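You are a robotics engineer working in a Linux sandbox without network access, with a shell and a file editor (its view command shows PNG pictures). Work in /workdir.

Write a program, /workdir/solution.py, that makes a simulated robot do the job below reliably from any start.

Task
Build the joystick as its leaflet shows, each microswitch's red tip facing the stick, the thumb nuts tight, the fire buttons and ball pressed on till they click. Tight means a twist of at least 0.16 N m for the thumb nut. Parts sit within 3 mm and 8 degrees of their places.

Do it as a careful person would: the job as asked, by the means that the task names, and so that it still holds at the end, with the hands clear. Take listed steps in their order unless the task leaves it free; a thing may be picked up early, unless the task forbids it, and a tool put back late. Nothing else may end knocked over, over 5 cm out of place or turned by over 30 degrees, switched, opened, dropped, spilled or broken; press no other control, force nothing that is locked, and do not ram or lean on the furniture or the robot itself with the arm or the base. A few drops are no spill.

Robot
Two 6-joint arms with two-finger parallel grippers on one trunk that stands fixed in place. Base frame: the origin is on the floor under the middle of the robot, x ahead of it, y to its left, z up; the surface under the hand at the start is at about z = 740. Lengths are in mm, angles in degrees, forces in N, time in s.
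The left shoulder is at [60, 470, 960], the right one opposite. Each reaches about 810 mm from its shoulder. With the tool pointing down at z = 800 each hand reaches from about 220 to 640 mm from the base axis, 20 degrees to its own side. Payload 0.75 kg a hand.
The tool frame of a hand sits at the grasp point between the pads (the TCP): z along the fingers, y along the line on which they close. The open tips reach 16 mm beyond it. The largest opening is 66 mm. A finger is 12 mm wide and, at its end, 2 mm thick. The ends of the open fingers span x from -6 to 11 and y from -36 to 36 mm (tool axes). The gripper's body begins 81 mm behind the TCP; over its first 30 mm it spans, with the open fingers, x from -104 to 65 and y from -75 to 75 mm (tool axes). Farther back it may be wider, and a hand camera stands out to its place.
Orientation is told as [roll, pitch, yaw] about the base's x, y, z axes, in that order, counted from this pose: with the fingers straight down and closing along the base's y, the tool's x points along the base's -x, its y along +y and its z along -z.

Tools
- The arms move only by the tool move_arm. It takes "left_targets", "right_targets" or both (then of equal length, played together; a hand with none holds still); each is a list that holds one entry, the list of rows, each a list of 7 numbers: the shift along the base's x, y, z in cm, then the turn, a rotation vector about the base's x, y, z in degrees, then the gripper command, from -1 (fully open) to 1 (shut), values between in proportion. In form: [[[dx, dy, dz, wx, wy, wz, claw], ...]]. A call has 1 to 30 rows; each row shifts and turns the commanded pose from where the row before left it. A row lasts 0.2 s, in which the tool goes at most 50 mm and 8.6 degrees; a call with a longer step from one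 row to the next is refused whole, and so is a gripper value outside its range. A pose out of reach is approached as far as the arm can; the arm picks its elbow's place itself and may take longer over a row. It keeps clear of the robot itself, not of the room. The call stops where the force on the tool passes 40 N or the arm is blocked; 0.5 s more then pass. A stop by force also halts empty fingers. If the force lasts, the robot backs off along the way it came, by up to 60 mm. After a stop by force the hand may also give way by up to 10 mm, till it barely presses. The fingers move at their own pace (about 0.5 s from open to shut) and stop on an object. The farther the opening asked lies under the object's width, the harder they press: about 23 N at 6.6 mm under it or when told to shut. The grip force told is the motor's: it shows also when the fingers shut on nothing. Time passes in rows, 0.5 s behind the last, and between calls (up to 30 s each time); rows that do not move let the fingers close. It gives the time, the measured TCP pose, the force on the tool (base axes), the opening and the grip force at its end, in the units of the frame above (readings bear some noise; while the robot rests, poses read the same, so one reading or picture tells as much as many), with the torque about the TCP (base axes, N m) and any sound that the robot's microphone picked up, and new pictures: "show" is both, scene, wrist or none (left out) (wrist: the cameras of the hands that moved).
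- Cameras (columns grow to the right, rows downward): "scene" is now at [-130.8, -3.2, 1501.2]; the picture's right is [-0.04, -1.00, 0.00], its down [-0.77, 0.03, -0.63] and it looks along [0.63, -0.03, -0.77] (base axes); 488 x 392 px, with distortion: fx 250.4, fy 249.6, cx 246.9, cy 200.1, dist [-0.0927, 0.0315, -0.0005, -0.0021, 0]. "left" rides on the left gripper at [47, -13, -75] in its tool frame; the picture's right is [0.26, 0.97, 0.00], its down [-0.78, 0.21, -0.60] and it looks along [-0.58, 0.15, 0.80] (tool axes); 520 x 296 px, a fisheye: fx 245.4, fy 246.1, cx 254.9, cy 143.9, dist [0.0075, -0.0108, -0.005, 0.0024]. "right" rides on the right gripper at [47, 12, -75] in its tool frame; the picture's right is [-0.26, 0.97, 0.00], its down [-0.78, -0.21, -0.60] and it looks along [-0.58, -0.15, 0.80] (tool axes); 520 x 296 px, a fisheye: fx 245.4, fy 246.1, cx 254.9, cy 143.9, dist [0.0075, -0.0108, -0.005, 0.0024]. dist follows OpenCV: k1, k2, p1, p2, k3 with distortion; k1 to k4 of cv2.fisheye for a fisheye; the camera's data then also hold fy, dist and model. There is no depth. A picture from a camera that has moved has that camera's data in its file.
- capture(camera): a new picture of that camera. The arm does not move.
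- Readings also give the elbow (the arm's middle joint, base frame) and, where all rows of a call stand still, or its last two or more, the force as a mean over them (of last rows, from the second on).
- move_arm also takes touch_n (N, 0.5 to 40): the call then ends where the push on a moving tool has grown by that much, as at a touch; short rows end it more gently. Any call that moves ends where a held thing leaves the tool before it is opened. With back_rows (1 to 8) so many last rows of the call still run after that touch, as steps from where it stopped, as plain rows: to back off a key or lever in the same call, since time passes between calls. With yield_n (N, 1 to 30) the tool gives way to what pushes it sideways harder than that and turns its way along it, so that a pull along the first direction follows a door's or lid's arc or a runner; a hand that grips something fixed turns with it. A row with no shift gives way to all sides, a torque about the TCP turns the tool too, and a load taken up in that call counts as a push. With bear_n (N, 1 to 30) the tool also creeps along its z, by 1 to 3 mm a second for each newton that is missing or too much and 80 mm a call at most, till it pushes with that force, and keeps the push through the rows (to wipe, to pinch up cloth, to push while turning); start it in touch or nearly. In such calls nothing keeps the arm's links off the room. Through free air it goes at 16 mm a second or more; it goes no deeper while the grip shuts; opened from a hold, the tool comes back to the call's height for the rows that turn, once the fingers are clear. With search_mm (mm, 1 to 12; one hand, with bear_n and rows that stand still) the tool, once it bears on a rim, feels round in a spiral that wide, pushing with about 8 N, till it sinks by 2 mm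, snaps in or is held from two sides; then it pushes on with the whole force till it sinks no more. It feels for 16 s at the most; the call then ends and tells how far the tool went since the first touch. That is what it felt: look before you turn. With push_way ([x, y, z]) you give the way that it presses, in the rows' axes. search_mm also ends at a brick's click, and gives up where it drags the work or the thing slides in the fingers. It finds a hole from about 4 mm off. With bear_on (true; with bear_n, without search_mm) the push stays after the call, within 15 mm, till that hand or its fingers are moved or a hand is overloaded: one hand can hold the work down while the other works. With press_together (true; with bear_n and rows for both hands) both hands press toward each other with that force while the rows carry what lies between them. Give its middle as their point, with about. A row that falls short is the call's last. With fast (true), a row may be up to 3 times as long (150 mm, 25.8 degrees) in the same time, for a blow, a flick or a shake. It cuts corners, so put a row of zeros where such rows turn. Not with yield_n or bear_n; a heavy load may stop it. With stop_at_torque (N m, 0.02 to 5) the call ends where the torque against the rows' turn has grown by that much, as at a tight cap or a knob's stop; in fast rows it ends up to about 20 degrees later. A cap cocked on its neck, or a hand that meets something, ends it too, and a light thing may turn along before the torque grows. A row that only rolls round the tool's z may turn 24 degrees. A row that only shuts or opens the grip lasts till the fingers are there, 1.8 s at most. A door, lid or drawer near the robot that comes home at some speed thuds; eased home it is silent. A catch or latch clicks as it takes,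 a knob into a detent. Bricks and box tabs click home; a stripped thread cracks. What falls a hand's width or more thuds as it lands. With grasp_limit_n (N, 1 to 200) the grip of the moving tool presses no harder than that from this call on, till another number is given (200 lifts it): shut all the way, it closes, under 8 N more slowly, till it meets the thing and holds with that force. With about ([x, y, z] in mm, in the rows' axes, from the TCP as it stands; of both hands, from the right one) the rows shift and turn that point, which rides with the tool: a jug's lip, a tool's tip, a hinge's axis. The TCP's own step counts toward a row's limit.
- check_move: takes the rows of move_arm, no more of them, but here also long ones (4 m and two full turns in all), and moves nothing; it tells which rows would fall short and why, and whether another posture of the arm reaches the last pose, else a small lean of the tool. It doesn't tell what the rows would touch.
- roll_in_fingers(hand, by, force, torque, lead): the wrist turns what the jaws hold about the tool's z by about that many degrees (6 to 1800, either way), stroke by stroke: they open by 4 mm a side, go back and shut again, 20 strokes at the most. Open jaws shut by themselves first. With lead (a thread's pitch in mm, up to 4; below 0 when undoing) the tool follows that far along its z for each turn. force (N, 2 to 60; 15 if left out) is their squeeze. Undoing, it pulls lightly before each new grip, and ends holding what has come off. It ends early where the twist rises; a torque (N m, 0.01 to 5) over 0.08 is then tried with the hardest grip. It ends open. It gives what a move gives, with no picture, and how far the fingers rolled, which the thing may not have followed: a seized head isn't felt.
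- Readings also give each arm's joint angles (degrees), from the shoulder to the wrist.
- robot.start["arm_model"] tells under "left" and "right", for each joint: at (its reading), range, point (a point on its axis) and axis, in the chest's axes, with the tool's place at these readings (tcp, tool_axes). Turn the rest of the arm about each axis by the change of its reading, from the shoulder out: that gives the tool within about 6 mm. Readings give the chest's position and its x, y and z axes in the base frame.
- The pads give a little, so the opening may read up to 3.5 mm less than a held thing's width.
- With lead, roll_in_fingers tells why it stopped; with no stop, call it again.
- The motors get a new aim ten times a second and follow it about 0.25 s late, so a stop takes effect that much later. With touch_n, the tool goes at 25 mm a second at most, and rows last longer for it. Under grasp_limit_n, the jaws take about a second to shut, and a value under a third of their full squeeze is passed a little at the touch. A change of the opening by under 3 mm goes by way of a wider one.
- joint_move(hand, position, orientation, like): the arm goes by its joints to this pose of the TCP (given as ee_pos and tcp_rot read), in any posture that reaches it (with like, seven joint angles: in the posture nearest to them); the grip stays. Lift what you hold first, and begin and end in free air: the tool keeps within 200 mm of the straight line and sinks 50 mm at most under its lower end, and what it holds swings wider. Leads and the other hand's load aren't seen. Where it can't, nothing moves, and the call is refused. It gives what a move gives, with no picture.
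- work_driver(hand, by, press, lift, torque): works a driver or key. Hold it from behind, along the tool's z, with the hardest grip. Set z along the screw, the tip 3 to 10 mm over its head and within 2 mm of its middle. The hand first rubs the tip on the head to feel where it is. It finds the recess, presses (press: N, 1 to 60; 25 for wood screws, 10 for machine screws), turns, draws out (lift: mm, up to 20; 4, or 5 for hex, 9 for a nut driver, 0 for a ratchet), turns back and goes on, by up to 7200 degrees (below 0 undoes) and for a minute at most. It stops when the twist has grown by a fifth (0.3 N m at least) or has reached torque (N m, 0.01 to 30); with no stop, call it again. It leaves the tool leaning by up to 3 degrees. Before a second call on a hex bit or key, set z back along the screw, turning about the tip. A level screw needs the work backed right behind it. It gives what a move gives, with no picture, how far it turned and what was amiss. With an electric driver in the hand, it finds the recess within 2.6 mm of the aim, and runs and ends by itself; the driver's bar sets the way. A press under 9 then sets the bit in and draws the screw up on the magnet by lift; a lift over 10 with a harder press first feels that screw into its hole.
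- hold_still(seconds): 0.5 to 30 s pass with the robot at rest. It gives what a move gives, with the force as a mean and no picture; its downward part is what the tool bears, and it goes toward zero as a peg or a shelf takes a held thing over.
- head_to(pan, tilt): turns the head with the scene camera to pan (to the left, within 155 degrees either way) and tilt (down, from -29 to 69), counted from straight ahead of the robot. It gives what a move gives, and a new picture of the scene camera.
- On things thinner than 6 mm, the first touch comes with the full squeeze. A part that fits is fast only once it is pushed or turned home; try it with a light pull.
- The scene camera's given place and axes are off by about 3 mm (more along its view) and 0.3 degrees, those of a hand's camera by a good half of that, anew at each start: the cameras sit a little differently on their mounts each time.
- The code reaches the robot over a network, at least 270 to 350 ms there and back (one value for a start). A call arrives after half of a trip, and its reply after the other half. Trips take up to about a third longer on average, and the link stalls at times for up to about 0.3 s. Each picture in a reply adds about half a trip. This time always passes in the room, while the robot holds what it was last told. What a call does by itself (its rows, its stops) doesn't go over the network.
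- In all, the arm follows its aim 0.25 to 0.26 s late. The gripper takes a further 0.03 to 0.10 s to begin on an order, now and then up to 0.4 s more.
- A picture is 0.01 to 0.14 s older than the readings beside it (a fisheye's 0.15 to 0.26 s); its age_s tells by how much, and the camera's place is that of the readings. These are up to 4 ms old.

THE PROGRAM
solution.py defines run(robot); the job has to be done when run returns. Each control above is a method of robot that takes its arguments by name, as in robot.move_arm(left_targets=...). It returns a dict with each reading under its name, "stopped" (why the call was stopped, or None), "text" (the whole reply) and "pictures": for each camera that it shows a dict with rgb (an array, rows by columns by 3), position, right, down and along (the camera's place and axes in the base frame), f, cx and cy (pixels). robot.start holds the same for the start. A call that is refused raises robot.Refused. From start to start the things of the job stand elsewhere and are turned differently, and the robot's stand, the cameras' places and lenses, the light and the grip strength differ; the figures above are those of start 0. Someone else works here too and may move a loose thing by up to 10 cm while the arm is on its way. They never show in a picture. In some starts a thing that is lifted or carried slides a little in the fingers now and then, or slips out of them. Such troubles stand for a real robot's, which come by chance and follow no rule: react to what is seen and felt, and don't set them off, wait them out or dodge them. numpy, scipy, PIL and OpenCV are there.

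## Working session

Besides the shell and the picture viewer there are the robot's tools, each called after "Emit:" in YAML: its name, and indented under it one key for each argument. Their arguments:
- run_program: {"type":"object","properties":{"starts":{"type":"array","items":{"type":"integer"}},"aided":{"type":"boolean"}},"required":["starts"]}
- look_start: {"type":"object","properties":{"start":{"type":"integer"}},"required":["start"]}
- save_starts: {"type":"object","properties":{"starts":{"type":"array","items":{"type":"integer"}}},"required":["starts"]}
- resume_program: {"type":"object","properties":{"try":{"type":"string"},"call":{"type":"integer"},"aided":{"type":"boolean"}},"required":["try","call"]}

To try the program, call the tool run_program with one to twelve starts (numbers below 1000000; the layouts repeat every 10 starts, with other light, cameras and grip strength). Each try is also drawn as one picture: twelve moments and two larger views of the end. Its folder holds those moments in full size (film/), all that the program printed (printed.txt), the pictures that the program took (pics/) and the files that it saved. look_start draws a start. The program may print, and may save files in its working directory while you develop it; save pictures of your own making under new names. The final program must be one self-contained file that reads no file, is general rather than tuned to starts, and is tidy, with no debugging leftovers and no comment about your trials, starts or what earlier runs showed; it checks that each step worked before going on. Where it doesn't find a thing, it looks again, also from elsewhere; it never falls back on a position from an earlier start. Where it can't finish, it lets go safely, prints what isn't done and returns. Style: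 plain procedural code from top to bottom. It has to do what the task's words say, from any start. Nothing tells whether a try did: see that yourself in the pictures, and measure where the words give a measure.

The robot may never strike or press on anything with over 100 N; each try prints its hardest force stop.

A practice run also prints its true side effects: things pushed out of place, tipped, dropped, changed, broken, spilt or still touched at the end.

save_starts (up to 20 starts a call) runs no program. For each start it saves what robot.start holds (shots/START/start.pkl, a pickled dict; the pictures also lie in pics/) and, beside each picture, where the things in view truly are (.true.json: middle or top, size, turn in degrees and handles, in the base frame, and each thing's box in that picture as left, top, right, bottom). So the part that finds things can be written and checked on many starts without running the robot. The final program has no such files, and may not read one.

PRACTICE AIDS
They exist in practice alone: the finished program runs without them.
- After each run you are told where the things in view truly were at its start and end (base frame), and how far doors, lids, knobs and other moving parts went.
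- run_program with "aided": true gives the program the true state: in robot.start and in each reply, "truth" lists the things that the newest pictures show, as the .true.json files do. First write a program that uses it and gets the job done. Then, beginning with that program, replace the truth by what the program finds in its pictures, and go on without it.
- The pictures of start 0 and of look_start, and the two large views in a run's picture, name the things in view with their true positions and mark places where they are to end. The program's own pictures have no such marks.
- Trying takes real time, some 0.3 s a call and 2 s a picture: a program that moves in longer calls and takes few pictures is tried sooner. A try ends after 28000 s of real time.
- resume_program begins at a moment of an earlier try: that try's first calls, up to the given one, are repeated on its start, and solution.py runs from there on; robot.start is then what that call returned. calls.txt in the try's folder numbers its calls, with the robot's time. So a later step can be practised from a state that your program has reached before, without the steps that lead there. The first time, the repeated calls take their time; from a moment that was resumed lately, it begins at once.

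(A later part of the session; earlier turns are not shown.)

```bash
cd /workdir && cat src/a_pose.py src/b_arm.py src/d_things.py
```

```text
"""Builds the joystick of the leaflet. Lengths are in mm, angles in degrees, poses 4 x 4 in the base frame."""
import itertools

import cv2
import numpy as np
from scipy.optimize import least_squares
from scipy.spatial.transform import Rotation

TABLE = 740.0
HANDS = ("left", "right")
OTHER = dict(left="right", right="left")
UP = np.array([0.0, 0.0, 1.0])


class Trouble(Exception):
    """A step did not work."""


# ------------------------------------------------------------------------------------------ poses

def frame(shift=(0, 0, 0), turn=(0, 0, 0)):
    """The pose of a shift and a rotation vector."""
    T = np.eye(4)
    T[:3, :3] = cv2.Rodrigues(np.radians(np.array(turn, float)))[0]
    T[:3, 3] = shift
    return T


def flat(x, y, z=0.0, yaw=0.0):
    return frame((x, y, z), (0, 0, yaw))


def inv(T):
    out = np.eye(4)
    out[:3, :3] = T[:3, :3].T
    out[:3, 3] = -T[:3, :3].T @ T[:3, 3]
    return out


def apply(T, points):
    return np.asarray(points, float) @ T[:3, :3].T + T[:3, 3]


def turn_of(T):
    return Rotation.from_matrix(T[:3, :3]).as_rotvec(degrees=True)


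def six(T):
    return np.r_[T[:3, 3], turn_of(T)]


def yaw_of(T):
    return np.degrees(np.arctan2(T[1, 0], T[0, 0]))


def tilt_of(T):
    return np.degrees(np.arccos(np.clip(T[2, 2], -1, 1)))


def raised(T, height):
    return flat(0, 0, height) @ T


def wrap(angle):
    return (angle + 180) % 360 - 180


def norm(v):
    return float(np.linalg.norm(v))


def unit(v):
    return v / (np.linalg.norm(v, axis=-1, keepdims=True) + 1e-12)


# ------------------------------------------------------------------------------------------- arms
# An arm's six angles: heading, pitch of the upper arm, elbow bend, forearm roll, wrist bend, tool roll.

FRICTION = np.array([0.15, 1.3, 0.45, 0.14, 0.24, 0.19])   # how far a joint trails its command
SOFTNESS = np.array([0.3, 0.3, 0.15, 0.55, 0.55, 0.55])    # how far it gives way, degrees per N m
FINGERS_DOWN = np.diag([-1.0, 1.0, -1.0, 1.0])
TIP = (4.2, 0.0, 16.5)   # the middle between the fingertips, in the tool frame
arms = {}
now = {}


def spin(axis, angle):
    """Rotation matrices about one of the axes, for an array of angles."""
    c, s = np.cos(np.radians(angle)), np.sin(np.radians(angle))
    i, j = (axis + 1) % 3, (axis + 2) % 3
    R = np.zeros(np.shape(angle) + (3, 3))
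    R[..., axis, axis], R[..., i, i], R[..., j, j], R[..., i, j], R[..., j, i] = 1, c, c, -s, s
    return R


def links(hand, q):
    """Elbow, wrist and tool pose at joint angles q (one set or many)."""
    arm, q = arms[hand], np.asarray(q, float)
    upper = spin(2, q[..., 0]) @ spin(1, q[..., 1])
    fore = upper @ spin(1, q[..., 2])
    R = fore @ spin(0, q[..., 3]) @ spin(1, q[..., 4]) @ spin(0, q[..., 5]) @ spin(1, 90.0)
    elbow = arm["shoulder"] + arm["lengths"][0] * upper[..., 0]
    wrist = elbow + arm["lengths"][1] * fore[..., 0]
    T = np.zeros(q.shape[:-1] + (4, 4))
    T[..., :3, :3], T[..., :3, 3], T[..., 3, 3] = R, wrist + arm["lengths"][2] * R[..., 2], 1
    return elbow, wrist, T


def forward(hand, q):
    return links(hand, q)[2]


def solve(hand, T):
    """Joint angles for tool poses; the elbow's bend is negative where the arm is too short."""
    a, b, c = arms[hand]["lengths"]
    v = T[..., :3, 3] - c * T[..., :3, 2] - arms[hand]["shoulder"]
    span = np.linalg.norm(v, axis=-1)
    bend = np.arccos(np.clip((span**2 - a * a - b * b) / (2 * a * b), -1, 1))
    heading = np.degrees(np.arctan2(v[..., 1], v[..., 0]))
    pitch = np.degrees(-np.arcsin(v[..., 2] / span) - np.arctan2(b * np.sin(bend), a + b * np.cos(bend)))
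    bend = np.degrees(bend)
    M = np.swapaxes(spin(2, heading) @ spin(1, pitch + bend), -1, -2) @ T[..., :3, :3] @ spin(1, -90.0)
    wrist = np.degrees([np.arctan2(M[..., 1, 0], -M[..., 2, 0]), np.arccos(np.clip(M[..., 0, 0], -1, 1)),
                        np.arctan2(M[..., 0, 1], M[..., 0, 2])])
    return np.stack([heading, pitch, bend - np.maximum(span - a - b, 0), *wrist], -1)


def jacobian(hand, q, point=(0, 0, 0)):
    """Shift of a point that rides with the tool, and turn of the tool, per degree of each joint."""
    T = forward(hand, q + np.vstack([np.zeros(6), 0.01 * np.eye(6)]))
    return np.array([np.r_[apply(M, point) - apply(T[0], point), turn_of(M @ inv(T[0]))] for M in T[1:]]).T / 0.01


def read_pose(hand):
    T = frame(now["reply"][hand + "_ee_pos"])
    T[:3, :3] = Rotation.from_euler("xyz", now["reply"][hand + "_tcp_rot"], degrees=True).as_matrix()
    return T @ FINGERS_DOWN


def read_joints(hand):
    return solve(hand, read_pose(hand))


def joints(hand):
    """The true joint angles: the motors' readings plus their calibrated offsets."""
    return read_joints(hand) + arms[hand]["offset"]


def tool(hand):
    return forward(hand, joints(hand))


def opening(hand):
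    return now["reply"][hand + "_gripper_width"]


def set_up_arm(hand):
    start = now["robot"].start
    model = start["arm_model"][hand]
    point = np.array(model["point"] + [model["tcp"]])[[1, 3, 5, 7]]
    arms[hand] = arm = dict(shoulder=point[0] + np.round(start["chest position"], -1), side=np.sign(point[0, 1]),
                            lengths=np.linalg.norm(np.diff(point, axis=0), axis=1), offset=np.zeros(6), claw=-1.0, held=None)
    arm["causes"] = np.r_[5, 5, 0, 0, 2, FRICTION, np.zeros(6)]
    arm["doubt"] = np.diag(np.r_[np.zeros(6), 25, 25, 1, 1, 4, np.square(0.3 * FRICTION), np.full(6, 0.04)])
    lose_command(hand)
    limits = np.delete(np.array(model["range"]), 2, 0)
    zero = (arm["command"] - np.delete(model["at"], 2)) * [0, 1, 1, 0, 1, 0]
    arm["low"], arm["high"] = limits[:, 0] + zero, limits[:, 1] + zero
    arm["low"][2], arm["low"][4] = 12, 8


def slack(hand, q):
    """How many degrees each of the true joint angles keeps from its limits."""
    arm = arms[hand]
    reading = q - arm["offset"]
    return np.minimum(reading - arm["low"], arm["high"] - reading)


def call(name, **arguments):
    try:
        reply = getattr(now["robot"], name)(**arguments)
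    except now["robot"].Refused as refusal:
        raise Trouble(f"the robot refused a call: {refusal}") from None
    now["reply"] = {**now["reply"], **reply}
    now["clicks"] += any(sound in str(reply.get("heard")) for sound in ("click", "snap"))
    return now["reply"]


def drive(hand, commands, pace=1.0, **options):
    """Play commanded joint angles, in rows short enough for the arm. Tells whether they all ran."""
    arm = arms[hand]
    rows = []
    for q in np.clip(commands, arm["low"] - 3, arm["high"] - 0.2):
        longest = [12, 12, np.clip((min(q[2], arm["command"][2]) - 25) / 4, 1.5, 12), 12, 12, 12]
        for count in range(1 + int(np.abs((q - arm["command"]) / longest).max()), 400):
            T = forward(hand, np.linspace(arm["command"], q, count + 1))
            shift = np.diff(T[:, :3, 3], axis=0)
            turn = Rotation.from_matrix(T[1:, :3, :3] @ np.swapaxes(T[:-1, :3, :3], 1, 2)).as_rotvec(degrees=True)
            if np.linalg.norm(shift, axis=1).max() < 40 * pace and np.linalg.norm(turn, axis=1).max() < 8.4:
                break
        rows += np.c_[shift / 10, turn, np.full(count, arm["claw"])].tolist()
        arm["command"] = q
    for first in range(0, len(rows), 30):
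        reply = call("move_arm", **{hand + "_targets": [rows[first:first + 30]]}, **options)
        if reply["stopped"] or "out of reach" in reply["text"]:
            lose_command(hand)
            if arm["held"] and "left the tool" in str(reply["stopped"]):
                lose_thing(hand)
            return False
    return True


def lag_terms(hand, q, way):
    """How far each joint trails its command per unit of each cause: weights on the links, friction, drift."""
    here, there = (np.c_[elbow[:, 2], wrist[:, 2], 100 * T[:, 2, :3]] for elbow, wrist, T in (links(hand, [q]), links(hand, q + np.eye(6))))
    return np.c_[0.057 * SOFTNESS[:, None] * (there - here), np.diag(way), np.eye(6)]


def learn_lag(hand, way, travelled):
    """After a move through free air, refine the causes of lag and the commanded pose, as a Kalman filter does."""
    arm, q = arms[hand], read_joints(hand)
    per_offset = np.linalg.inv(jacobian(hand, q))
    per_offset[:, 3:] = per_offset[:, 3:] @ read_pose(hand)[:3, :3]
    H = np.c_[-per_offset, lag_terms(hand, q, way)]
    P = arm["doubt"] + np.diag(np.r_[np.zeros(17), 0.002 + 0.01 * np.minimum(travelled, 3)])
    gain = P @ H.T @ np.linalg.inv(H @ P @ H.T + np.diag(np.where(way, 0.1, 3 * FRICTION) ** 2))
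    change = gain @ (arm["command"] - q - H[:, 6:] @ arm["causes"])
    arm["command"] = arm["command"] + per_offset @ change[:6]
    arm["causes"], arm["doubt"] = arm["causes"] + change[6:], P - gain @ H @ P


def lose_command(hand):
    """The robot has set its commanded pose anew, to about where the tool is."""
    arms[hand]["command"] = read_joints(hand)
    arms[hand]["doubt"] += np.diag(np.r_[[64] * 3, [1] * 3, np.zeros(17)])


def lose_thing(hand):
    kind, arms[hand]["held"] = arms[hand]["held"]["kind"], None
    raise Trouble(f"the {kind} has slipped out of the fingers")


def step_to(hand, path, free=True, **options):
    """Go through true joint angles, each joint led by its lag."""
    arm = arms[hand]
    path = np.vstack([read_joints(hand), np.atleast_2d(path) - arm["offset"]])
    way, commands = np.zeros(6), []
    for before, q in zip(path, path[1:]):
        turns = np.where(np.abs(q - before) > 0.02, np.sign(q - before), way)
        led = [before] * bool(turns[1] != way[1] and np.abs(q - before).max() > 0.6)
        led += list(np.linspace(before, q, 2 + int(abs(q[2] - before[2]) / 15))[1:])
        commands += [angles + lag_terms(hand, angles, turns) @ arm["causes"] for angles in led]
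        way = turns
    if not drive(hand, commands + commands[-1:], **options):
        return False
    if free:
        learn_lag(hand, way, np.ptp(path, axis=0))
    return True


def glide(hand, goal, **options):
    """Go to a tool pose along a straight line."""
    start = tool(hand)
    change = six(inv(start) @ goal)
    count = 1 + int(norm(change[:3]) / 15)
    path = solve(hand, np.array([start @ frame(*np.split(change * k / count, 2)) for k in range(1, count + 1)]))
    path[:, 2] = np.maximum(path[:, 2], 8)
    return step_to(hand, path, **options)


def settle(hand, goal, within=0.6, point=TIP, tries=4):
    """Bring a point that rides with the tool to its place in the goal pose; the wrist makes the small amends."""
    for _ in range(tries):
        q = joints(hand)
        T = forward(hand, q)
        error = np.r_[apply(goal, point) - apply(T, point), turn_of(goal @ inv(T))]
        if norm(error[:2]) < within and abs(error[2]) < 0.4 + within and norm(error[3:]) < 0.6 + within:
            return True
        wanted = solve(hand, goal) - q
        free = np.abs(wanted) > [0.3, 0, 0.4, 0, 0, 0]
        free[1] = free[2] or abs(error[2]) > 0.7
        weight = np.array([1, 1, 1, 0.2, 0.2, 1])
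        change = np.zeros(6)
        change[free] = np.linalg.lstsq(jacobian(hand, q, point)[:, free] * weight[:, None], error * weight, rcond=None)[0]
        step_to(hand, q + (wanted if np.abs(wanted).max() > 2 else change))
    return False


def claw_for(width):
    return float(np.clip(1 - width / 33, -1, 1))


def set_fingers(hand, width):
    """Open or shut the fingers, with the arm at ease."""
    if arms[hand]["held"]:
        step_to(hand, joints(hand), free=False)
    arms[hand]["claw"] = claw_for(width)
    drive(hand, [arms[hand]["command"]])


# ---------------------------------------------------------------------------- the joystick's parts

STICK = -18.0   # the stick's place along the case, whose x axis points to the buttons' end
GATE_HEIGHT = 18.0   # the gate plate lies this high on the rest, which is described in the plate's frame
SHAFT_ON_REST = flat(0, 40, -10)


def case_solids():
    solids = [block(0, 0, 92, 55, 3, 40, BLACK, hole=(89.1, 52.1), corner=7), block(0, 0, 87, 50, 7.5, 8.5, SHINY, corner=3),
              block(0, 0, 89.2, 52.2, 4, 5, (26, 25, 26), weight=0), rod(STICK, 0, 13.25, 8.5, 13.2, CREAM, hole=10.6)]
    for quarter in range(4):
        (x, y, _), *pins = apply(flat(STICK, 0, 0, 90 * quarter), [(21.15, 6, 0), (15.5, -5, 0), (25.5, 17, 0)])
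        solids.append(block(x, y, *np.roll((7.25, 14), quarter), 8.5, 20.1, CREAM))
        solids += [rod(x, y, 1.1, 20.1, 25.5, STEEL, weight=0.5) for x, y, _ in pins]
    for end in (-1, 1):
        solids += [rod(STICK + 46 * end, 0, 4.35, 8.5, 31, CREAM), rod(STICK + 46 * end, 0, 2.1, 31, 38.8, STEEL, weight=0.5),
                   rod(79 * end, 0, 5.1, 8.5, 40, BLACK), rod(79 * end, 0, 2.5, 40, 51.2, STEEL, weight=0.5)]
    return solids


SOLIDS = dict(
    case=case_solids(),
    bush=[rod(0, 0, 10, 1, 11.5, BLUE, hole=4.55)],
    switch=[block(0, 0, 8.05, 14.05, 0, 10.05, GREY, corner=1.2), rod(-5, -11, 1.45, 9.1, 10.12, DARK), rod(5, 11, 1.45, 9.1, 10.12, DARK),
            block(-5.2, -6, 1.8, 1.8, 9.1, 10.12, RED), block(-9, -6, 1, 2.2, 3, 7, RED),
            block(-3.5, 18, 0.8, 4, 4.7, 5.3, BRASS, weight=0.3), block(3.5, 18, 0.8, 4, 4.7, 5.3, BRASS, weight=0.3)],
    shaft=[rod(0, 0, 4.1, 0, 11, SHINY, weight=0.3), rod(0, 0, 9, 11, 18, CREAM), rod(0, 0, 4.1, 18, 68, SHINY), rod(0, 0, 3.2, 68, 80, SHINY)],
    gate=[block(0, 0, 54.6, 15.2, 0, 6, YELLOW, hole=(6.6, 6.6), corner=3), rod(-46, 0, 2.75, 5, 6.02, DARK), rod(46, 0, 2.75, 5, 6.02, DARK)],
    rest=[block(0, 20, 62, 40, -18, -10, WOOD), rod(0, 40, 9, -10, 0.5, WOOD, weight=0),
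          block(-35, 0, 4, 17, -10, 0, WOOD, weight=0), block(35, 0, 4, 17, -10, 0, WOOD, weight=0)],
    cover=[block(18, 0, 92.2, 55.1, 0, 4.3, PLATE, corner=7), rod(0, 0, 21.8, 4.3, 14, BLACK, hole=8.85),
           rod(-61, 0, 3.3, 3, 4.32, DARK, weight=0.3), rod(97, 0, 3.3, 3, 4.32, DARK, weight=0.3),
           rod(62, -27, 17, 3, 4.32, BLACK, hole=12.2), rod(62, 27, 17, 3, 4.32, BLACK, hole=12.2)],
    nut=[rod(0, 0, 7, 0, 4.2, BRASS, weight=0), rod(0, 0, 11.7, 4.2, 14.9, BRASS, hole=2.8)],
    button=[rod(0, 0, 11.4, 0, 17.5, ORANGE), rod(0, 0, 14.6, 17.5, 21.7, ORANGE), rod(0, 0, 10.55, 21.7, 28.8, ORANGE)],
    washer=[rod(0, 0, 18, 0, 2.5, CREAM, hole=4.95), rod(0, 0, 8.7, 2.5, 11.7, CREAM, hole=4.95)],
    ball=[globe(16.9, 32, RED)],
)
ROUND = ("bush", "shaft", "nut", "button", "washer", "ball")

# The leaflet's steps. Turns are those that a part may have on its seat. Heights count from the seat: the part comes
# in at clear, meets what guides it at entry, is in below home, and is lowered to release. The fingers then open by gap.
ANY_TURN = range(0, 360, 15)
STEPS = {kind: dict(zip(("seats", "turns", "clear", "entry", "home", "release", "gap"), step)) for kind, step in dict(
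    bush=([flat(STICK, 0, 8.5, 29)], range(0, 360, 90), 22, 4.7, 3.3, 0.8, 12),
    switch=([flat(STICK, 0, 0, 90 * k) @ flat(20.5, 6, 20.1) for k in range(4)], (0,), 20, 5.2, 2.0, 0, 3.2),
    shaft=([flat(STICK, 0, 9)], ANY_TURN, 30, 11.5, 3.0, 0, 14),
    gate=([flat(STICK, 0, 31)], (0, 180), 66, 7.8, 3.2, 1.5, 8),
    cover=([flat(STICK, 0, 40)], (0,), 57, 11.2, 3.0, 0, 14),
    nut=([flat(-79, 0, 44), flat(79, 0, 44)], ANY_TURN, 22, 7.2, 6.3, 5, 18),
    button=([flat(44, -27, 26.5), flat(44, 27, 26.5)], ANY_TURN, 30, 17.5, 12, 0, 16),
    washer=([flat(STICK, 0, 54)], ANY_TURN, 47, 35, 4.0, 0, 16),
    ball=([flat(STICK, 0, 77)], ANY_TURN, 24, 12, 10, 0, 18),
).items()}


def moved(solids, T):
    """Solids as seen from a frame in which they stand at T, a pose turned by quarters."""
    out = [dict(s, at=apply(T, (*s["at"], 0))[:2], z=tuple(np.add(s["z"], T[2, 3]))) for s in solids]
    for s in out:
        if s["form"] == "block" and abs(T[0, 0]) < 0.5:
            s["half"] = s["half"][::-1]
        if s["form"] == "globe":
            s["middle"] = apply(T, s["middle"])
    return out


def hull_points(solids):
    """Points all over the outside of solids."""
    points = []
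    for s in solids:
        for z in np.linspace(*s["z"], 7 if s["form"] == "globe" else 2 + int(np.ptp(s["z"]) / 20)):
            if s["form"] == "block":
                points += [(*(s["at"] + s["half"] * (u, v)), z) for u in np.linspace(-1, 1, 2 + int(s["half"][0] / 8))
                           for v in np.linspace(-1, 1, 2 + int(s["half"][1] / 8))]
            else:
                radius = s["half"] if s["form"] == "rod" else np.sqrt(max(1, s["half"] ** 2 - (z - s["middle"][2]) ** 2))
                points += list(circle((*s["at"], z), radius, 5)[0])
    return np.array(points)


HULL = {kind: hull_points(solids) for kind, solids in SOLIDS.items()}


def distance(solids, points):
    """Roughly how far points lie outside of solids."""
    x, y, z = np.moveaxis(points, -1, 0)
    nearest = np.full(x.shape, np.inf)
    for s in solids:
        dx, dy = np.abs(x - s["at"][0]), np.abs(y - s["at"][1])
        if s["form"] == "block":
            side = np.maximum(dx - s["half"][0], dy - s["half"][1])
            hole = -np.inf if s["hole"] is None else np.minimum(s["hole"][0] - dx, s["hole"][1] - dy)
        else:
            side = np.hypot(dx, dy) - s["half"]
            hole = -np.inf if s["hole"] is None else s["hole"] - s["half"] - side
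        nearest = np.minimum(nearest, np.maximum(np.maximum(side, hole), np.maximum(s["z"][0] - z, z - s["z"][1])))
    return nearest
```

```bash
cd /workdir && cat src/j_fit.py src/k_finish.py
```

```text
# ------------------------------------------------------------------------------------- fitting a part

STROKE = 220.0   # how far the wrist turns a nut at a time


def see_case(hand, pic, seat):
    """Correct the case's pose, most of all about a seat, by a picture."""
    held = arms[hand]["held"]
    others = [(SOLIDS[held["kind"]], tool(hand) @ held["pose"])] if held else []
    guess = flat(*known["case"][:2, 3], TABLE, yaw_of(known["case"]))
    T, quality, _ = fit(pic, assembly(), guess, (3, 3, 0.8 if is_built("cover") else 1.5, 0.4, 0.4, 2), (8, 5, 3, 2, 2), others, seat[:3, 3])
    if quality < (0.35 if is_built("cover") else 0.45):
        lose_case()
    known["case"] = T


def over(hand, seat, height):
    """The tool pose that has the held part at a height above its seat."""
    return known["case"] @ flat(0, 0, height) @ seat @ inv(arms[hand]["held"]["pose"])


def part_error(hand, seat):
    """Where the held part is from its seat, in the case's axes."""
    return (inv(known["case"]) @ tool(hand) @ arms[hand]["held"]["pose"])[:3, 3] - seat[:3, 3]


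def look_down(hand, seat):
    check_grip(hand)
    pic = snap(hand)
    see_held(hand, pic)
    held = arms[hand]["held"]
    if held["kind"] != "cover":
        see_case(hand, pic, seat)
    if "floor" in held:
        known["case"] = raised(known["case"], height_of(hand, seat) - (tool(hand) @ held["gripped"])[2, 3] + held["floor"])


def swung(hand, q, drop):
    """Joint angles after the shoulder alone has lowered the tool. While the other joints rest, they cannot jerk it aside."""
    return q - np.eye(6)[1] * drop / jacobian(hand, q, TIP)[2, 1]


def wrist_turns(hand, q, error, point):
    """The turns of the wrist's joints that, with a swing of the shoulder, shift a point and yaw the tool as wanted."""
    return np.r_[0, 0, 0, np.linalg.solve(jacobian(hand, q, point)[np.ix_([0, 1, 2, 5], [1, 3, 4, 5])], error)[1:]]


def amends(hand, goal):
    point, T = arms[hand]["held"]["pose"][:3, 3], tool(hand)
    yaw = 0 if arms[hand]["held"]["kind"] in ROUND else turn_of(goal @ inv(T))[2]
    return wrist_turns(hand, joints(hand), np.r_[apply(goal, point) - apply(T, point), yaw], point)


def line_up(hand, goal):
    """Turn the wrist's joints till a swing of the shoulder would bring the held part to where it is in the goal pose."""
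    for _ in range(3):
        change = amends(hand, goal)
        change *= np.abs(change) > [1, 1, 1, 0.17, 0.15, 0.5]
        if change.any():
            step_to(hand, joints(hand) + change)


def height_of(hand, seat):
    return part_error(hand, seat)[2]


def sink(hand, seat, floor):
    """Lower the held part to a height over its seat, gently at first and faster while it follows. Tells how high it stays."""
    stride, stalls = 3.5, 0
    while stalls < 2 and height_of(hand, seat) > floor + 0.7:
        height = height_of(hand, seat)
        glide(hand, over(hand, seat, max(height - stride, floor - 2)), pace=0.15, free=False)
        stride, stalls = (min(2 * stride, 12), 0) if height - height_of(hand, seat) > 1.2 else (4.5, stalls + 1)
    return height_of(hand, seat)


def rub(hand, seat, radius, push):
    """Slide the held part round in a spiral about its seat's middle, bearing on it lightly."""
    held = arms[hand]["held"]
    size = np.abs(HULL[held["kind"]][:, :2]).max()
    middle = swung(hand, joints(hand) + amends(hand, over(hand, seat, height_of(hand, seat))), push)
    grown = np.sqrt(np.linspace(0.02, 1, 26))
    spiral = [np.r_[radius * k * spin(2, 1080 * k)[:2, 0], 0, 25 / size * k * np.sin(i * 1.1)] for i, k in enumerate(grown)]
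    step_to(hand, [middle + wrist_turns(hand, middle, offset, held["pose"][:3, 3]) for offset in spiral] + [middle], free=False)


def feel_floor(hand, seat):
    """Set the held nut on the cover beside its stud: the step into its thread is too small to be told without this level."""
    held, beside = arms[hand]["held"], flat(0, 23) @ seat
    glide(hand, over(hand, beside, 14))
    glide(hand, over(hand, beside, 3), pace=0.15)
    for _ in range(4):
        height = height_of(hand, beside)
        step_to(hand, swung(hand, joints(hand), 3.5), pace=0.1, free=False)
        if height - height_of(hand, beside) < 1.5:
            break
    held["floor"] = (tool(hand) @ held["gripped"])[2, 3]
    known["case"] = raised(known["case"], height_of(hand, beside))
    glide(hand, over(hand, beside, 17), pace=0.2)
    glide(hand, over(hand, seat, 17))


def start_thread(hand, seat):
    """Turn the held nut on its stud. If it does not sink, it is turned back. Tells whether it has caught."""
    roll = joints(hand)[5]
    step_to(hand, np.r_[swung(hand, joints(hand), 1.5)[:5], min(roll + STROKE, 160)], free=False)
    if height_of(hand, seat) < STEPS["nut"]["home"]:
        return True
    step_to(hand, np.r_[joints(hand)[:5], roll], free=False)
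    return False


def enter(hand, seat):
    """Feel about the seat's middle till the held part goes in."""
    kind = arms[hand]["held"]["kind"]
    entry, home, release = (STEPS[kind][name] for name in ("entry", "home", "release"))
    for radius in (1.2, 1.6, 2.2, 1.4, 2.6):
        for _ in range(2):
            step_to(hand, swung(hand, solve(hand, over(hand, seat, entry)), -5.5), pace=0.2)
            look_down(hand, seat)
            if norm(part_error(hand, seat)[:2]) < 5 and 2 < height_of(hand, seat) - entry < 10:
                break
        line_up(hand, over(hand, seat, entry))
        step_to(hand, swung(hand, joints(hand), height_of(hand, seat) - entry + 2), pace=0.1, free=False)
        for push in (2.5, 3.0):
            if height_of(hand, seat) > entry - 1.4:
                rub(hand, seat, radius, push)
        check_grip(hand)
        if kind == "nut":
            if height_of(hand, seat) < entry - 0.4 and start_thread(hand, seat):
                return
        elif height_of(hand, seat) < entry - 1.1:
            for tries in range(3):
                if sink(hand, seat, release) < home + tries * (entry - home) / 5:
                    return
                rub(hand, seat, radius, 2.5)
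    raise Trouble(f"the {kind} does not go in")


# ------------------------------------------------------------------------- bringing a part home

TIGHT = 0.19   # the twist, in N m, that a nut is tightened to


def look_again(hand):
    """Take a picture of the part that was let go last, from where the fingers rose to."""
    goal = solve(hand, known["case"] @ now["unchecked"]["view"])
    if norm((forward(hand, goal) - tool(hand))[:3, 3]) > 12:
        travel(hand, goal, margin=4)
    elif abs(goal[5] - joints(hand)[5]) > 5:
        step_to(hand, np.r_[joints(hand)[:5], goal[5]])
    if opening(hand) < 39:
        set_fingers(hand, 60)
    return snap(hand)


def see_fitted(hand):
    """The pose, counted from its seat, of the part that was let go last; None if it is not to be seen there."""
    (kind, seat), pic = built[-1], look_again(hand)
    see_case(hand, pic, seat)
    home, others = known["case"] @ seat, [body for i, body in enumerate(bodies()) if i != len(built)]
    T, quality, _ = fit(pic, SOLIDS[kind], home, (1, 1, 2, 1, 1, 1), (6, 4, 3, 2, 2), others)
    for lift in (2, 6):
        askew, better, _ = fit(pic, SOLIDS[kind], raised(home, lift), (4, 4, 3, 15, 15, 8), (10, 8, 6, 4, 3, 2, 2), others)
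        if better > quality + 0.1:
            T, quality = askew, better - 0.1
    return inv(home) @ T if quality > 0.7 * GOOD_FIT[kind] else None


def touch_top(hand, point):
    """Set the shut fingertips on a point from above."""
    poses = np.array([flat(*point, yaw) @ FINGERS_DOWN @ frame(-np.array(TIP)) for yaw in ANY_TURN])
    cost = pose_costs(hand, raised(poses, 4), 0, 3, -2, extra=np.abs(solve(hand, poses)[:, 5] - joints(hand)[5]) / 100)
    if not np.isfinite(cost.min()):
        raise Trouble("a part in the case is out of reach")
    goal = poses[cost.argmin()]
    if built[-1][0] in ("gate", "cover", "washer"):
        glide(hand, raised(tool(hand), 30))
    glide(hand, raised(tool(hand), max(0, goal[2, 3] + 12 - tool(hand)[2, 3])))
    arms[hand]["claw"] = 1.0
    travel(hand, solve(hand, raised(goal, 7)), margin=2)
    settle(hand, raised(goal, 7))
    glide(hand, raised(goal, -2.5), pace=0.1, free=False)


def bear(hand, force):
    """Push straight down with about that force."""
    q = joints(hand)
    step_to(hand, q - 0.0573 * force * SOFTNESS * jacobian(hand, q, TIP)[2], pace=0.15, free=False)


def tamp(hand, pose):
    """Set the fingers on the highest spot of a part that lies askew, and stir it toward the middle of its seat."""
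    kind, seat = built[-1]
    points = apply(known["case"] @ seat @ pose, HULL[kind] * (0.7, 0.7, 1))
    touch_top(hand, points[points[:, 2].argmax()])
    middle, there = swung(hand, joints(hand), 2.5), -(known["case"] @ seat)[:2, :2] @ pose[:2, 3]
    spots = [there * k for k in np.linspace(0, 1, 6)] + [there + 1.6 * spin(2, angle)[:2, 0] for angle in range(0, 720, 40)] + [there]
    step_to(hand, [middle + wrist_turns(hand, middle, np.r_[spot, 0, 0], TIP) for spot in spots], free=False)
    bear(hand, 5)
    glide(hand, raised(tool(hand), 30), pace=0.3)


def press_till_click(hand):
    """Push harder and harder on what is under the fingers, till it clicks."""
    for force in (6, 11, 16, 21, 26):
        if not now["clicks"]:
            bear(hand, force)


def grip_nut(hand, seat, height, offset):
    """Look at the nut on its stud, take the case to lie under it, and grip it at an offset from the wrist's axis."""
    home, pic = known["case"] @ seat, look_again(hand)
    T, quality, _ = locate(pic, SOLIDS["nut"], [raised(home, height)], 14, (4, 4, 1.5, 0.5, 0.5, 1), bodies()[:len(built)])
    if quality < 0.7 * GOOD_FIT["nut"]:
        if see_fitted(hand) is None:
            built.pop()
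            now["unchecked"] = None
        raise Trouble("the nut is not where it was")
    known["case"] = flat(*(T - home)[:2, 3]) @ known["case"]
    turned, quality, _ = fit(pic, assembly(), known["case"], (0.3, 0.3, 0.1, 0.1, 0.1, 3), pivot=seat[:3, 3])
    known["case"] = turned if quality > 0.35 else known["case"]
    goal = flat(*T[:2, 3], T[2, 3] + 23.5, yaw_of(tool(hand) @ FINGERS_DOWN)) @ FINGERS_DOWN @ flat(-offset, 0)
    glide(hand, raised(goal, 0.5), pace=0.2)
    settle(hand, goal, 0.6, (0, 0, 12), 2)
    set_fingers(hand, 0)
    step_to(hand, swung(hand, joints(hand), 1.0), free=False)
    return T[2, 3] - home[2, 3]


def roll(hand, angle, step, **options):
    """Turn the wrist by an angle, so much in each row. Tells whether it came to the end."""
    return drive(hand, [arms[hand]["command"] + np.eye(6)[5] * turn for turn in np.arange(step, angle + 0.1, step)], **options)


def screw_down(hand, seat):
    """Turn the nut down in long strokes, and then in short ones till two of them have been stopped by a twist of TIGHT."""
    state = now["unchecked"]
    for _ in range(25):
        if sum(state["stops"]) >= 2 and state["height"] < 1:
            return
        state["height"] = grip_nut(hand, seat, state["height"], TIP[0] if state["seated"] else 0.8)
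        if state["seated"]:
            state["seated"] = not roll(hand, 36, 3, stop_at_torque=TIGHT if len(state["stops"]) < 3 else 0.165)
            state["stops"].append(state["seated"])
            state["view"] = state["view"] @ flat(0, 0, 0, 9)   # the next grip meets the nut's corners otherwise
            if state["seated"]:
                roll(hand, 14, 2)
        else:
            state["seated"] = not roll(hand, min(STROKE, 165 - joints(hand)[5]), 8, stop_at_torque=0.1)
        step_to(hand, joints(hand), free=False)
        let_go(hand, 42, 18)
    raise Trouble("the nut does not get tight")


def take_back(hand, pose):
    """Grip the part that was let go last as it was held, and lift it off its seat."""
    (kind, seat), held = built[-1], now["unchecked"]["held"]
    spot, yaw = apply(inv(held["pose"]), TIP), 0 if kind in ROUND else yaw_of(pose)
    goal = known["case"] @ seat @ flat(*apply(pose, spot), yaw) @ frame(-spot) @ inv(held["pose"])
    set_fingers(hand, held["way"]["width"] + STEPS[kind]["gap"] / 2 + 3)
    glide(hand, raised(goal, 14))
    settle(hand, raised(goal, 14))
    glide(hand, goal, pace=0.1, free=False)
    built.pop()
    now["unchecked"] = None
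    grip(hand, kind, held["way"], held["pose"], 15)


def bring_home(hand):
    """Check the part that was let go last, and screw, press or tamp it till it sits as it should."""
    kind, seat = built[-1]
    aside, above = (3.5, 9) if kind == "shaft" else (2.5, 2.5)
    if kind == "nut":
        screw_down(hand, seat)
    for tries in range(5):
        pose = see_fitted(hand)
        if pose is None:
            if now["unchecked"].setdefault("missed", tries) < tries:
                built.pop()
                now["unchecked"] = None
                raise Trouble(f"the {kind} is not on its seat")
            now["unchecked"]["view"] = now["unchecked"]["view"] @ frame((-12, 0, -8))
        elif kind in ("button", "ball") and not now["clicks"]:
            touch_top(hand, apply(known["case"] @ seat @ pose, (0, 0, HULL[kind][:, 2].max())))
            press_till_click(hand)
            glide(hand, raised(tool(hand), 25), pace=0.3)
        elif kind in ("nut", "button", "ball") or (norm(pose[:2, 3]) < aside and pose[2, 3] < above and tilt_of(pose) < 7):
            now["unchecked"] = None
            return
        elif tries < 3 and kind != "shaft":
            tamp(hand, pose)
        else:
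            take_back(hand, pose)
            break
    raise Trouble(f"the {kind} does not sit as it should")
```

```bash
cd /workdir && cat src/h_take.py src/l_job.py
```

```text
# ------------------------------------------------------------------------ finding, taking, laying down

LARGE = ("case", "cover", "gate")
GOOD_FIT = dict(case=0.62, cover=0.4, gate=0.5, shaft=0.4, nut=0.62, button=0.5, washer=0.55, bush=0.6, switch=0.62, ball=0.6)


def lying_height(kind):
    return TABLE + GATE_HEIGHT * (kind == "gate" and not now["gate taken"])


def candidates(kind, pic, blobs, near):
    """Guesses at a thing's pose from a picture's patches: the likely ones first, among those the nearest to a place."""
    eye, guesses = pic["pose"][:3, 3], []
    middle = lying_height(kind) + HULL[kind][:, 2].max() / 2

    def rank(blob):
        shunned = sum(norm(blob["at"] - place) < 30 for place in now["shunned"])
        return max(unlikeness(kind, blob), 5) + norm(blob["at"] - near) / 100 + 6 * shunned

    for blob in sorted(blobs, key=rank):
        at = blob["at"] - (blob["at"] - eye[:2]) * (middle - TABLE - 6) / (eye[2] - TABLE)
        taken = [distance(FOOTPRINT, apply(inv(known["case"]), (*at, TABLE + 5))) < 8] if "case" in known and kind != "case" else []
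        if unlikeness(kind, blob) < 30 and not any(taken + [norm(at - T[:2, 3]) < 15 for T in guesses]):
            guesses.append(flat(*at, lying_height(kind), blob["yaw"]))
    return guesses


def reach_to(hand, T):
    return norm(T[:2, 3] - arms[hand]["shoulder"][:2])


def nearest_hand(T):
    return min(HANDS, key=lambda hand: (bool(arms[hand]["held"]), reach_to(hand, T)))


def examine(hand, kind, guess, heading=None, sure=False):
    """Look at a place from close by. Gives the thing's pose if it lies there. Views of the case also calibrate the arm."""
    park(OTHER[hand])
    pic = look_at(hand, guess[:3, 3] + (45 if kind == "case" and is_built("shaft") else 10) * UP, 1.45 if kind in LARGE else 1.1, heading)
    if kind in ("case", "gate"):
        yaws = [turn + flip for turn in ((-4, 0, 4) if sure else range(-10, 11, 4)) for flip in ((0,) if sure or kind == "gate" else (0, 180))]
    else:
        yaws = [0] if kind in ROUND else range(0, 360, 5 if kind == "cover" else 12)
    solids, doubt = (assembly(), (10, 10, 10, 3, 3, 8)) if kind == "case" else (SOLIDS[kind], (8, 8, 0.5, 0.3, 0.3, 8))
    T, quality, information = locate(pic, solids, [guess @ flat(0, 0, 0, yaw) for yaw in yaws], 38, doubt)
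    if quality < GOOD_FIT["cover" if kind == "case" and is_built("cover") else kind]:
        return None
    if kind == "case" and not built:
        T = add_sighting(hand, pic, T, information, now["case moves"])
    if kind == "gate" and not now["gate taken"]:
        stand = SOLIDS["rest"] + moved(SOLIDS["shaft"], SHAFT_ON_REST) * (not now["shaft taken"])
        T = max(T @ TURNS["gate"], key=lambda M: fit(pic, stand, M, (1, 1, 1, 0.5, 0.5, 1), (3, 2), [(SOLIDS["gate"], T)])[1])
        known["rest"] = T
    trim_map(pic, T)
    return flat(*T[:2, 3], guess[2, 3], yaw_of(T))


def guesses_at(kind, near):
    """Places where a thing may lie: as the head sees the table, and then as the hands see it from above."""
    if kind == "case" and "case was" in now:
        near = now["case was"][:2, 3]
        turned = [flat(*near, TABLE, yaw_of(now["case was"]) + turn) for turn in range(-49, 50, 7)]
        T = locate(now["scene"], assembly(), turned, 130, (8, 8, 0.5, 0.3, 0.3, 8))[0]
        yield flat(*T[:2, 3], TABLE, yaw_of(T))
    yield from candidates(kind, now["scene"], now["blobs"], near)[:6]
    for place in sorted(itertools.product((330, 540), range(-280, 500, 180)), key=lambda place: norm(np.subtract(place, near))):
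        hand = nearest_hand(flat(*place))
        park(OTHER[hand])
        pic = look_at(hand, np.r_[place, TABLE], 2.2)
        yield from candidates(kind, pic, blobs_in(top_view(pic, np.subtract(place, 140), (280, 280), 2.0)), place)[:2]


def find(kind, near=(300, 0)):
    """The pose of a thing: the patches that look like it are examined in turn."""
    for guess in guesses_at(kind, near):
        T = examine(nearest_hand(guess), kind, guess)
        if T is not None:
            explain(apply(T, HULL[kind]))
            return T
    raise Trouble(f"no {kind} is to be seen")


def lose_case():
    now["case was"] = known.pop("case")
    raise Trouble("the case is not where it was")


def study_case(hand, turns):
    """Calibrate an arm by views of the case from several sides."""
    out = known["case"][:2, 3] - arms[hand]["shoulder"][:2]
    seen = 0
    for turn in turns:
        T = examine(hand, "case", known["case"], np.degrees(np.arctan2(out[1], out[0])) + turn, sure=True)
        if T is not None:
            known["case"], seen = T, seen + 1
    if seen < 2:
        lose_case()


def is_gripped(hand):
    way = arms[hand]["held"]["way"]
    return way["least"] < opening(hand) < way["opening"] - 3


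def check_grip(hand):
    if not is_gripped(hand):
        lose_thing(hand)


def grip(hand, kind, way, pose, lift):
    """Shut the fingers on a thing that has this pose in the tool frame, and lift it."""
    start = tool(hand)
    set_fingers(hand, 0)
    arms[hand]["held"] = dict(kind=kind, way=way, pose=pose, gripped=pose)
    if is_gripped(hand) and lift:
        glide(hand, raised(start, lift), pace=0.15)
    if not is_gripped(hand) or (lift and tool(hand)[2, 3] < start[2, 3] + lift / 3):
        if kind == "case" and is_gripped(hand):
            now["lifting range"] = reach_to(hand, start @ pose) - 15
        glide(hand, start, pace=0.15, free=False)
        let_go(hand, way["opening"])
        raise Trouble(f"the {kind} did not come up")


def take(plan, lift=22):
    """Check a thing's place from just above it, grip it and lift it."""
    hand, kind, way, T = plan["hand"], plan["kind"], plan["way"], plan["at"]
    hover = 26 if kind in ("case", "ball") else 16
    view = raised(T @ plan["grip"], hover + 12)
    view[:2, 3] += 1.6 * max(inv(plan["grip"])[0, 3] - 15, 0) * unit(view[:2, 0])   # the thing's foot is in the picture
    park(OTHER[hand])
    arms[hand]["claw"] = claw_for(way["opening"] + 14)
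    travel(hand, solve(hand, view))
    solids = assembly() if kind == "case" else SOLIDS[kind]
    seen, quality, _ = locate(snap(hand), solids, [T], 12, (4, 4, 0.4, 0.3, 0.3, 4), bodies(kind))
    if quality < 0.7 * GOOD_FIT[kind]:
        known.pop("rest" if kind in ("shaft", "gate") else kind, None)
        raise Trouble(f"the {kind} is not where it was")
    goal = flat(*seen[:3, 3], yaw_of(T if kind in ROUND else seen)) @ plan["grip"]
    arms[hand]["claw"] = claw_for(way["opening"])
    glide(hand, raised(goal, hover))
    settle(hand, raised(goal, hover), 1.5, tries=2)
    glide(hand, raised(goal, 0.5), pace=0.2)
    settle(hand, goal, 1.0, tries=2)
    missed = apply(inv(tool(hand)), apply(goal, TIP)) - TIP
    if norm(missed) > 5:
        raise Trouble(f"the fingers did not get down to the {kind}")
    grip(hand, kind, way, frame(missed * (1, 0, 1)) @ inv(plan["grip"]), lift)
    now[kind + " taken"] = True


def see_held(hand, pic):
    """Correct the pose of the thing in the fingers by a picture. Unless it has plainly slid, it is near where it was gripped."""
    held = arms[hand]["held"]
    kind, others, pivot = held["kind"], bodies(held["kind"]), apply(inv(held["gripped"]), TIP)
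    T, quality, shown = fit(pic, SOLIDS[kind], tool(hand) @ held["gripped"], (1.5, 1.5, 0.4, 0.7, 0.7, 1.5), (6, 4, 3, 2, 2), others, pivot)
    doubt = (3, 3, 0.5 if kind in ("shaft", "washer") else 2, 6, 6, 3)   # their distance shows poorly
    slid, better, _ = fit(pic, SOLIDS[kind], tool(hand) @ held["pose"], doubt, (10, 6, 4, 3, 2, 2), others, pivot)
    if shown.any() and max(quality, better) < 0.5 * GOOD_FIT[kind]:
        raise Trouble(f"the {kind} has slid in the fingers")
    if better > quality + 0.12:
        T, held["gripped"] = slid, inv(tool(hand)) @ slid
    held["pose"] = inv(tool(hand)) @ T


def let_go(hand, width, rise=30):
    """Open the fingers and raise them. Fingers that open against something would take it along, and are eased first."""
    set_fingers(hand, width)
    arms[hand]["held"] = None
    goal = raised(tool(hand), rise)
    for _ in range(4):
        if opening(hand) < min(width, 65) - 2.5:
            set_fingers(hand, opening(hand) - 0.2)
            glide(hand, raised(tool(hand), 5), pace=0.1, free=False)
            set_fingers(hand, width)
    glide(hand, goal, pace=0.3)


def lay_down(hand, place):
    """Lay the held thing on the table."""
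    held = arms[hand]["held"]
    travel(hand, solve(hand, raised(place, 15) @ inv(held["pose"])))
    check_grip(hand)
    goal = place @ inv(held["pose"])
    goal = raised(goal, max(0, TABLE + 1 - apply(goal, hand_points(held["way"]["opening"])[0])[:, 2].min()))
    glide(hand, raised(goal, -1), pace=0.1, free=False)
    let_go(hand, held["way"]["opening"])


# ------------------------------------------------------------------------------------- the whole job

PATIENCE = 7   # how many mishaps a step may have


def holder():
    return next((hand for hand in HANDS if arms[hand]["held"]), None)


def fetch(kind):
    """Take a part in a grip that fits it into the case. If it lies where no such grip is to be had, it is laid elsewhere first."""
    seats, near = free_seats(kind), (300, 0)
    for tries in range(5):
        if tries or is_built("cover"):
            get_bearings()
        T = known["rest"] @ SHAFT_ON_REST if kind == "shaft" else find(kind, near)
        plan = plan_direct(kind, T, seats)
        if plan["cost"] < (np.inf if kind == "shaft" else 7):
            break
        if kind == "shaft":
            raise Trouble("the shaft is out of reach")
        near = shift(kind, T)[:2, 3]
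    else:
        raise Trouble(f"there is no way to fit the {kind}")
    if kind == "cover":   # it will hide the case, which is therefore looked at now, from the same posture
        park(OTHER[plan["hand"]])
        travel(plan["hand"], solve(plan["hand"], raised(known["case"] @ seats[0], 18) @ plan["grip"]))
        see_case(plan["hand"], snap(plan["hand"]), seats[0])
    take(plan)


def put_in(hand):
    """Carry the held part over its seat, feel it in and let it go."""
    held = arms[hand]["held"]
    kind = held["kind"]
    turned, costs = seat_costs(hand, kind, free_seats(kind), inv(held["pose"])[None])
    if not np.isfinite(costs.min()):
        raise Trouble(f"the {kind} cannot be fitted as it is held")
    seat = turned[costs.argmin()]
    park(OTHER[hand])
    travel(hand, solve(hand, over(hand, seat, STEPS[kind]["clear"])))
    look_down(hand, seat)
    now["clicks"] = 0
    if kind == "nut":
        feel_floor(hand, seat)
    enter(hand, seat)
    if kind in ("button", "ball"):
        press_till_click(hand)
    rise = 40 if kind == "shaft" else 20 if kind == "nut" else 30
    view, height = raised(inv(known["case"]) @ over(hand, seat, STEPS[kind]["release"]), rise), height_of(hand, seat)
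    built.append((kind, seat))
    now["unchecked"] = dict(hand=hand, held=held, view=view, height=height, seated=False, stops=[])
    let_go(hand, opening(hand) + STEPS[kind]["gap"], rise)


def build_in(kind):
    """Build in the next part of a kind, going on from where the last try ended. Tells whether all of that kind are in."""
    if not now["unchecked"]:
        if not holder():
            if not is_built("cover") and not bring_case():
                return False
            fetch(kind)
        put_in(holder())
    bring_home(now["unchecked"]["hand"])
    return not len(free_seats(kind))


def put_away(hand):
    """Lay the held thing on a free place; the shaft goes back on its rest."""
    held = arms[hand]["held"]
    kind = held["kind"]
    if kind == "shaft" and "rest" in known:
        places, costs = known["rest"] @ SHAFT_ON_REST @ TURNS[kind], 0.0
    else:
        places, costs = free_places(kind)
    if not len(places):
        raise Trouble(f"there is no room to lay the {kind} down")
    lay_down(hand, places[pose_costs(hand, places @ inv(held["pose"]), held["way"]["opening"], 10, -20, kind, costs).argmin()])
    now[kind + " taken"] = kind != "shaft"


def recover(trouble):
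    """After a mishap, look over the table again. Unless only the case was lost, a held part is laid down to be taken anew."""
    print(f"Trying again, as {trouble}.")
    if holder() and arms[holder()]["held"]["kind"] == "case":
        put_away(holder())
    case_lost = "case" not in known
    get_bearings()
    hand = holder()
    if hand:
        check_grip(hand)
        if arms[hand]["held"]["kind"] != "shaft" and (not case_lost or arms[hand]["held"]["kind"] == "cover"):
            put_away(hand)


def persist(action, *arguments):
    """Repeat an action till it tells that it is done, and put up with some mishaps."""
    trouble, mishaps = None, 0
    for _ in range(30):
        try:
            if trouble:
                recover(trouble)
            trouble = None
            if action(*arguments):
                return
        except Trouble as mishap:
            trouble, mishaps = mishap, mishaps + 1
            if mishaps > PATIENCE:
                break
    raise trouble or Trouble("a step does not come to an end")


def stand_clear():
    """Lay down what is held and take both hands away."""
    for hand in HANDS:
        try:
            if arms[hand]["held"]:
                put_away(hand)
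            park(hand)
        except Trouble as trouble:
            print(f"The {hand} hand is not clear: {trouble}.")


def run(robot):
    try:
        wake_up(robot)
        persist(get_ready)
        for kind in STEPS:
            persist(build_in, kind)
        print("The joystick is built.")
    except Trouble as trouble:
        left = [kind for kind in STEPS if len(free_seats(kind)) or (now["unchecked"] and built[-1][0] == kind)]
        print(f"Stopped, as {trouble}. Not done: {', '.join(left)}.")
    stand_clear()
```

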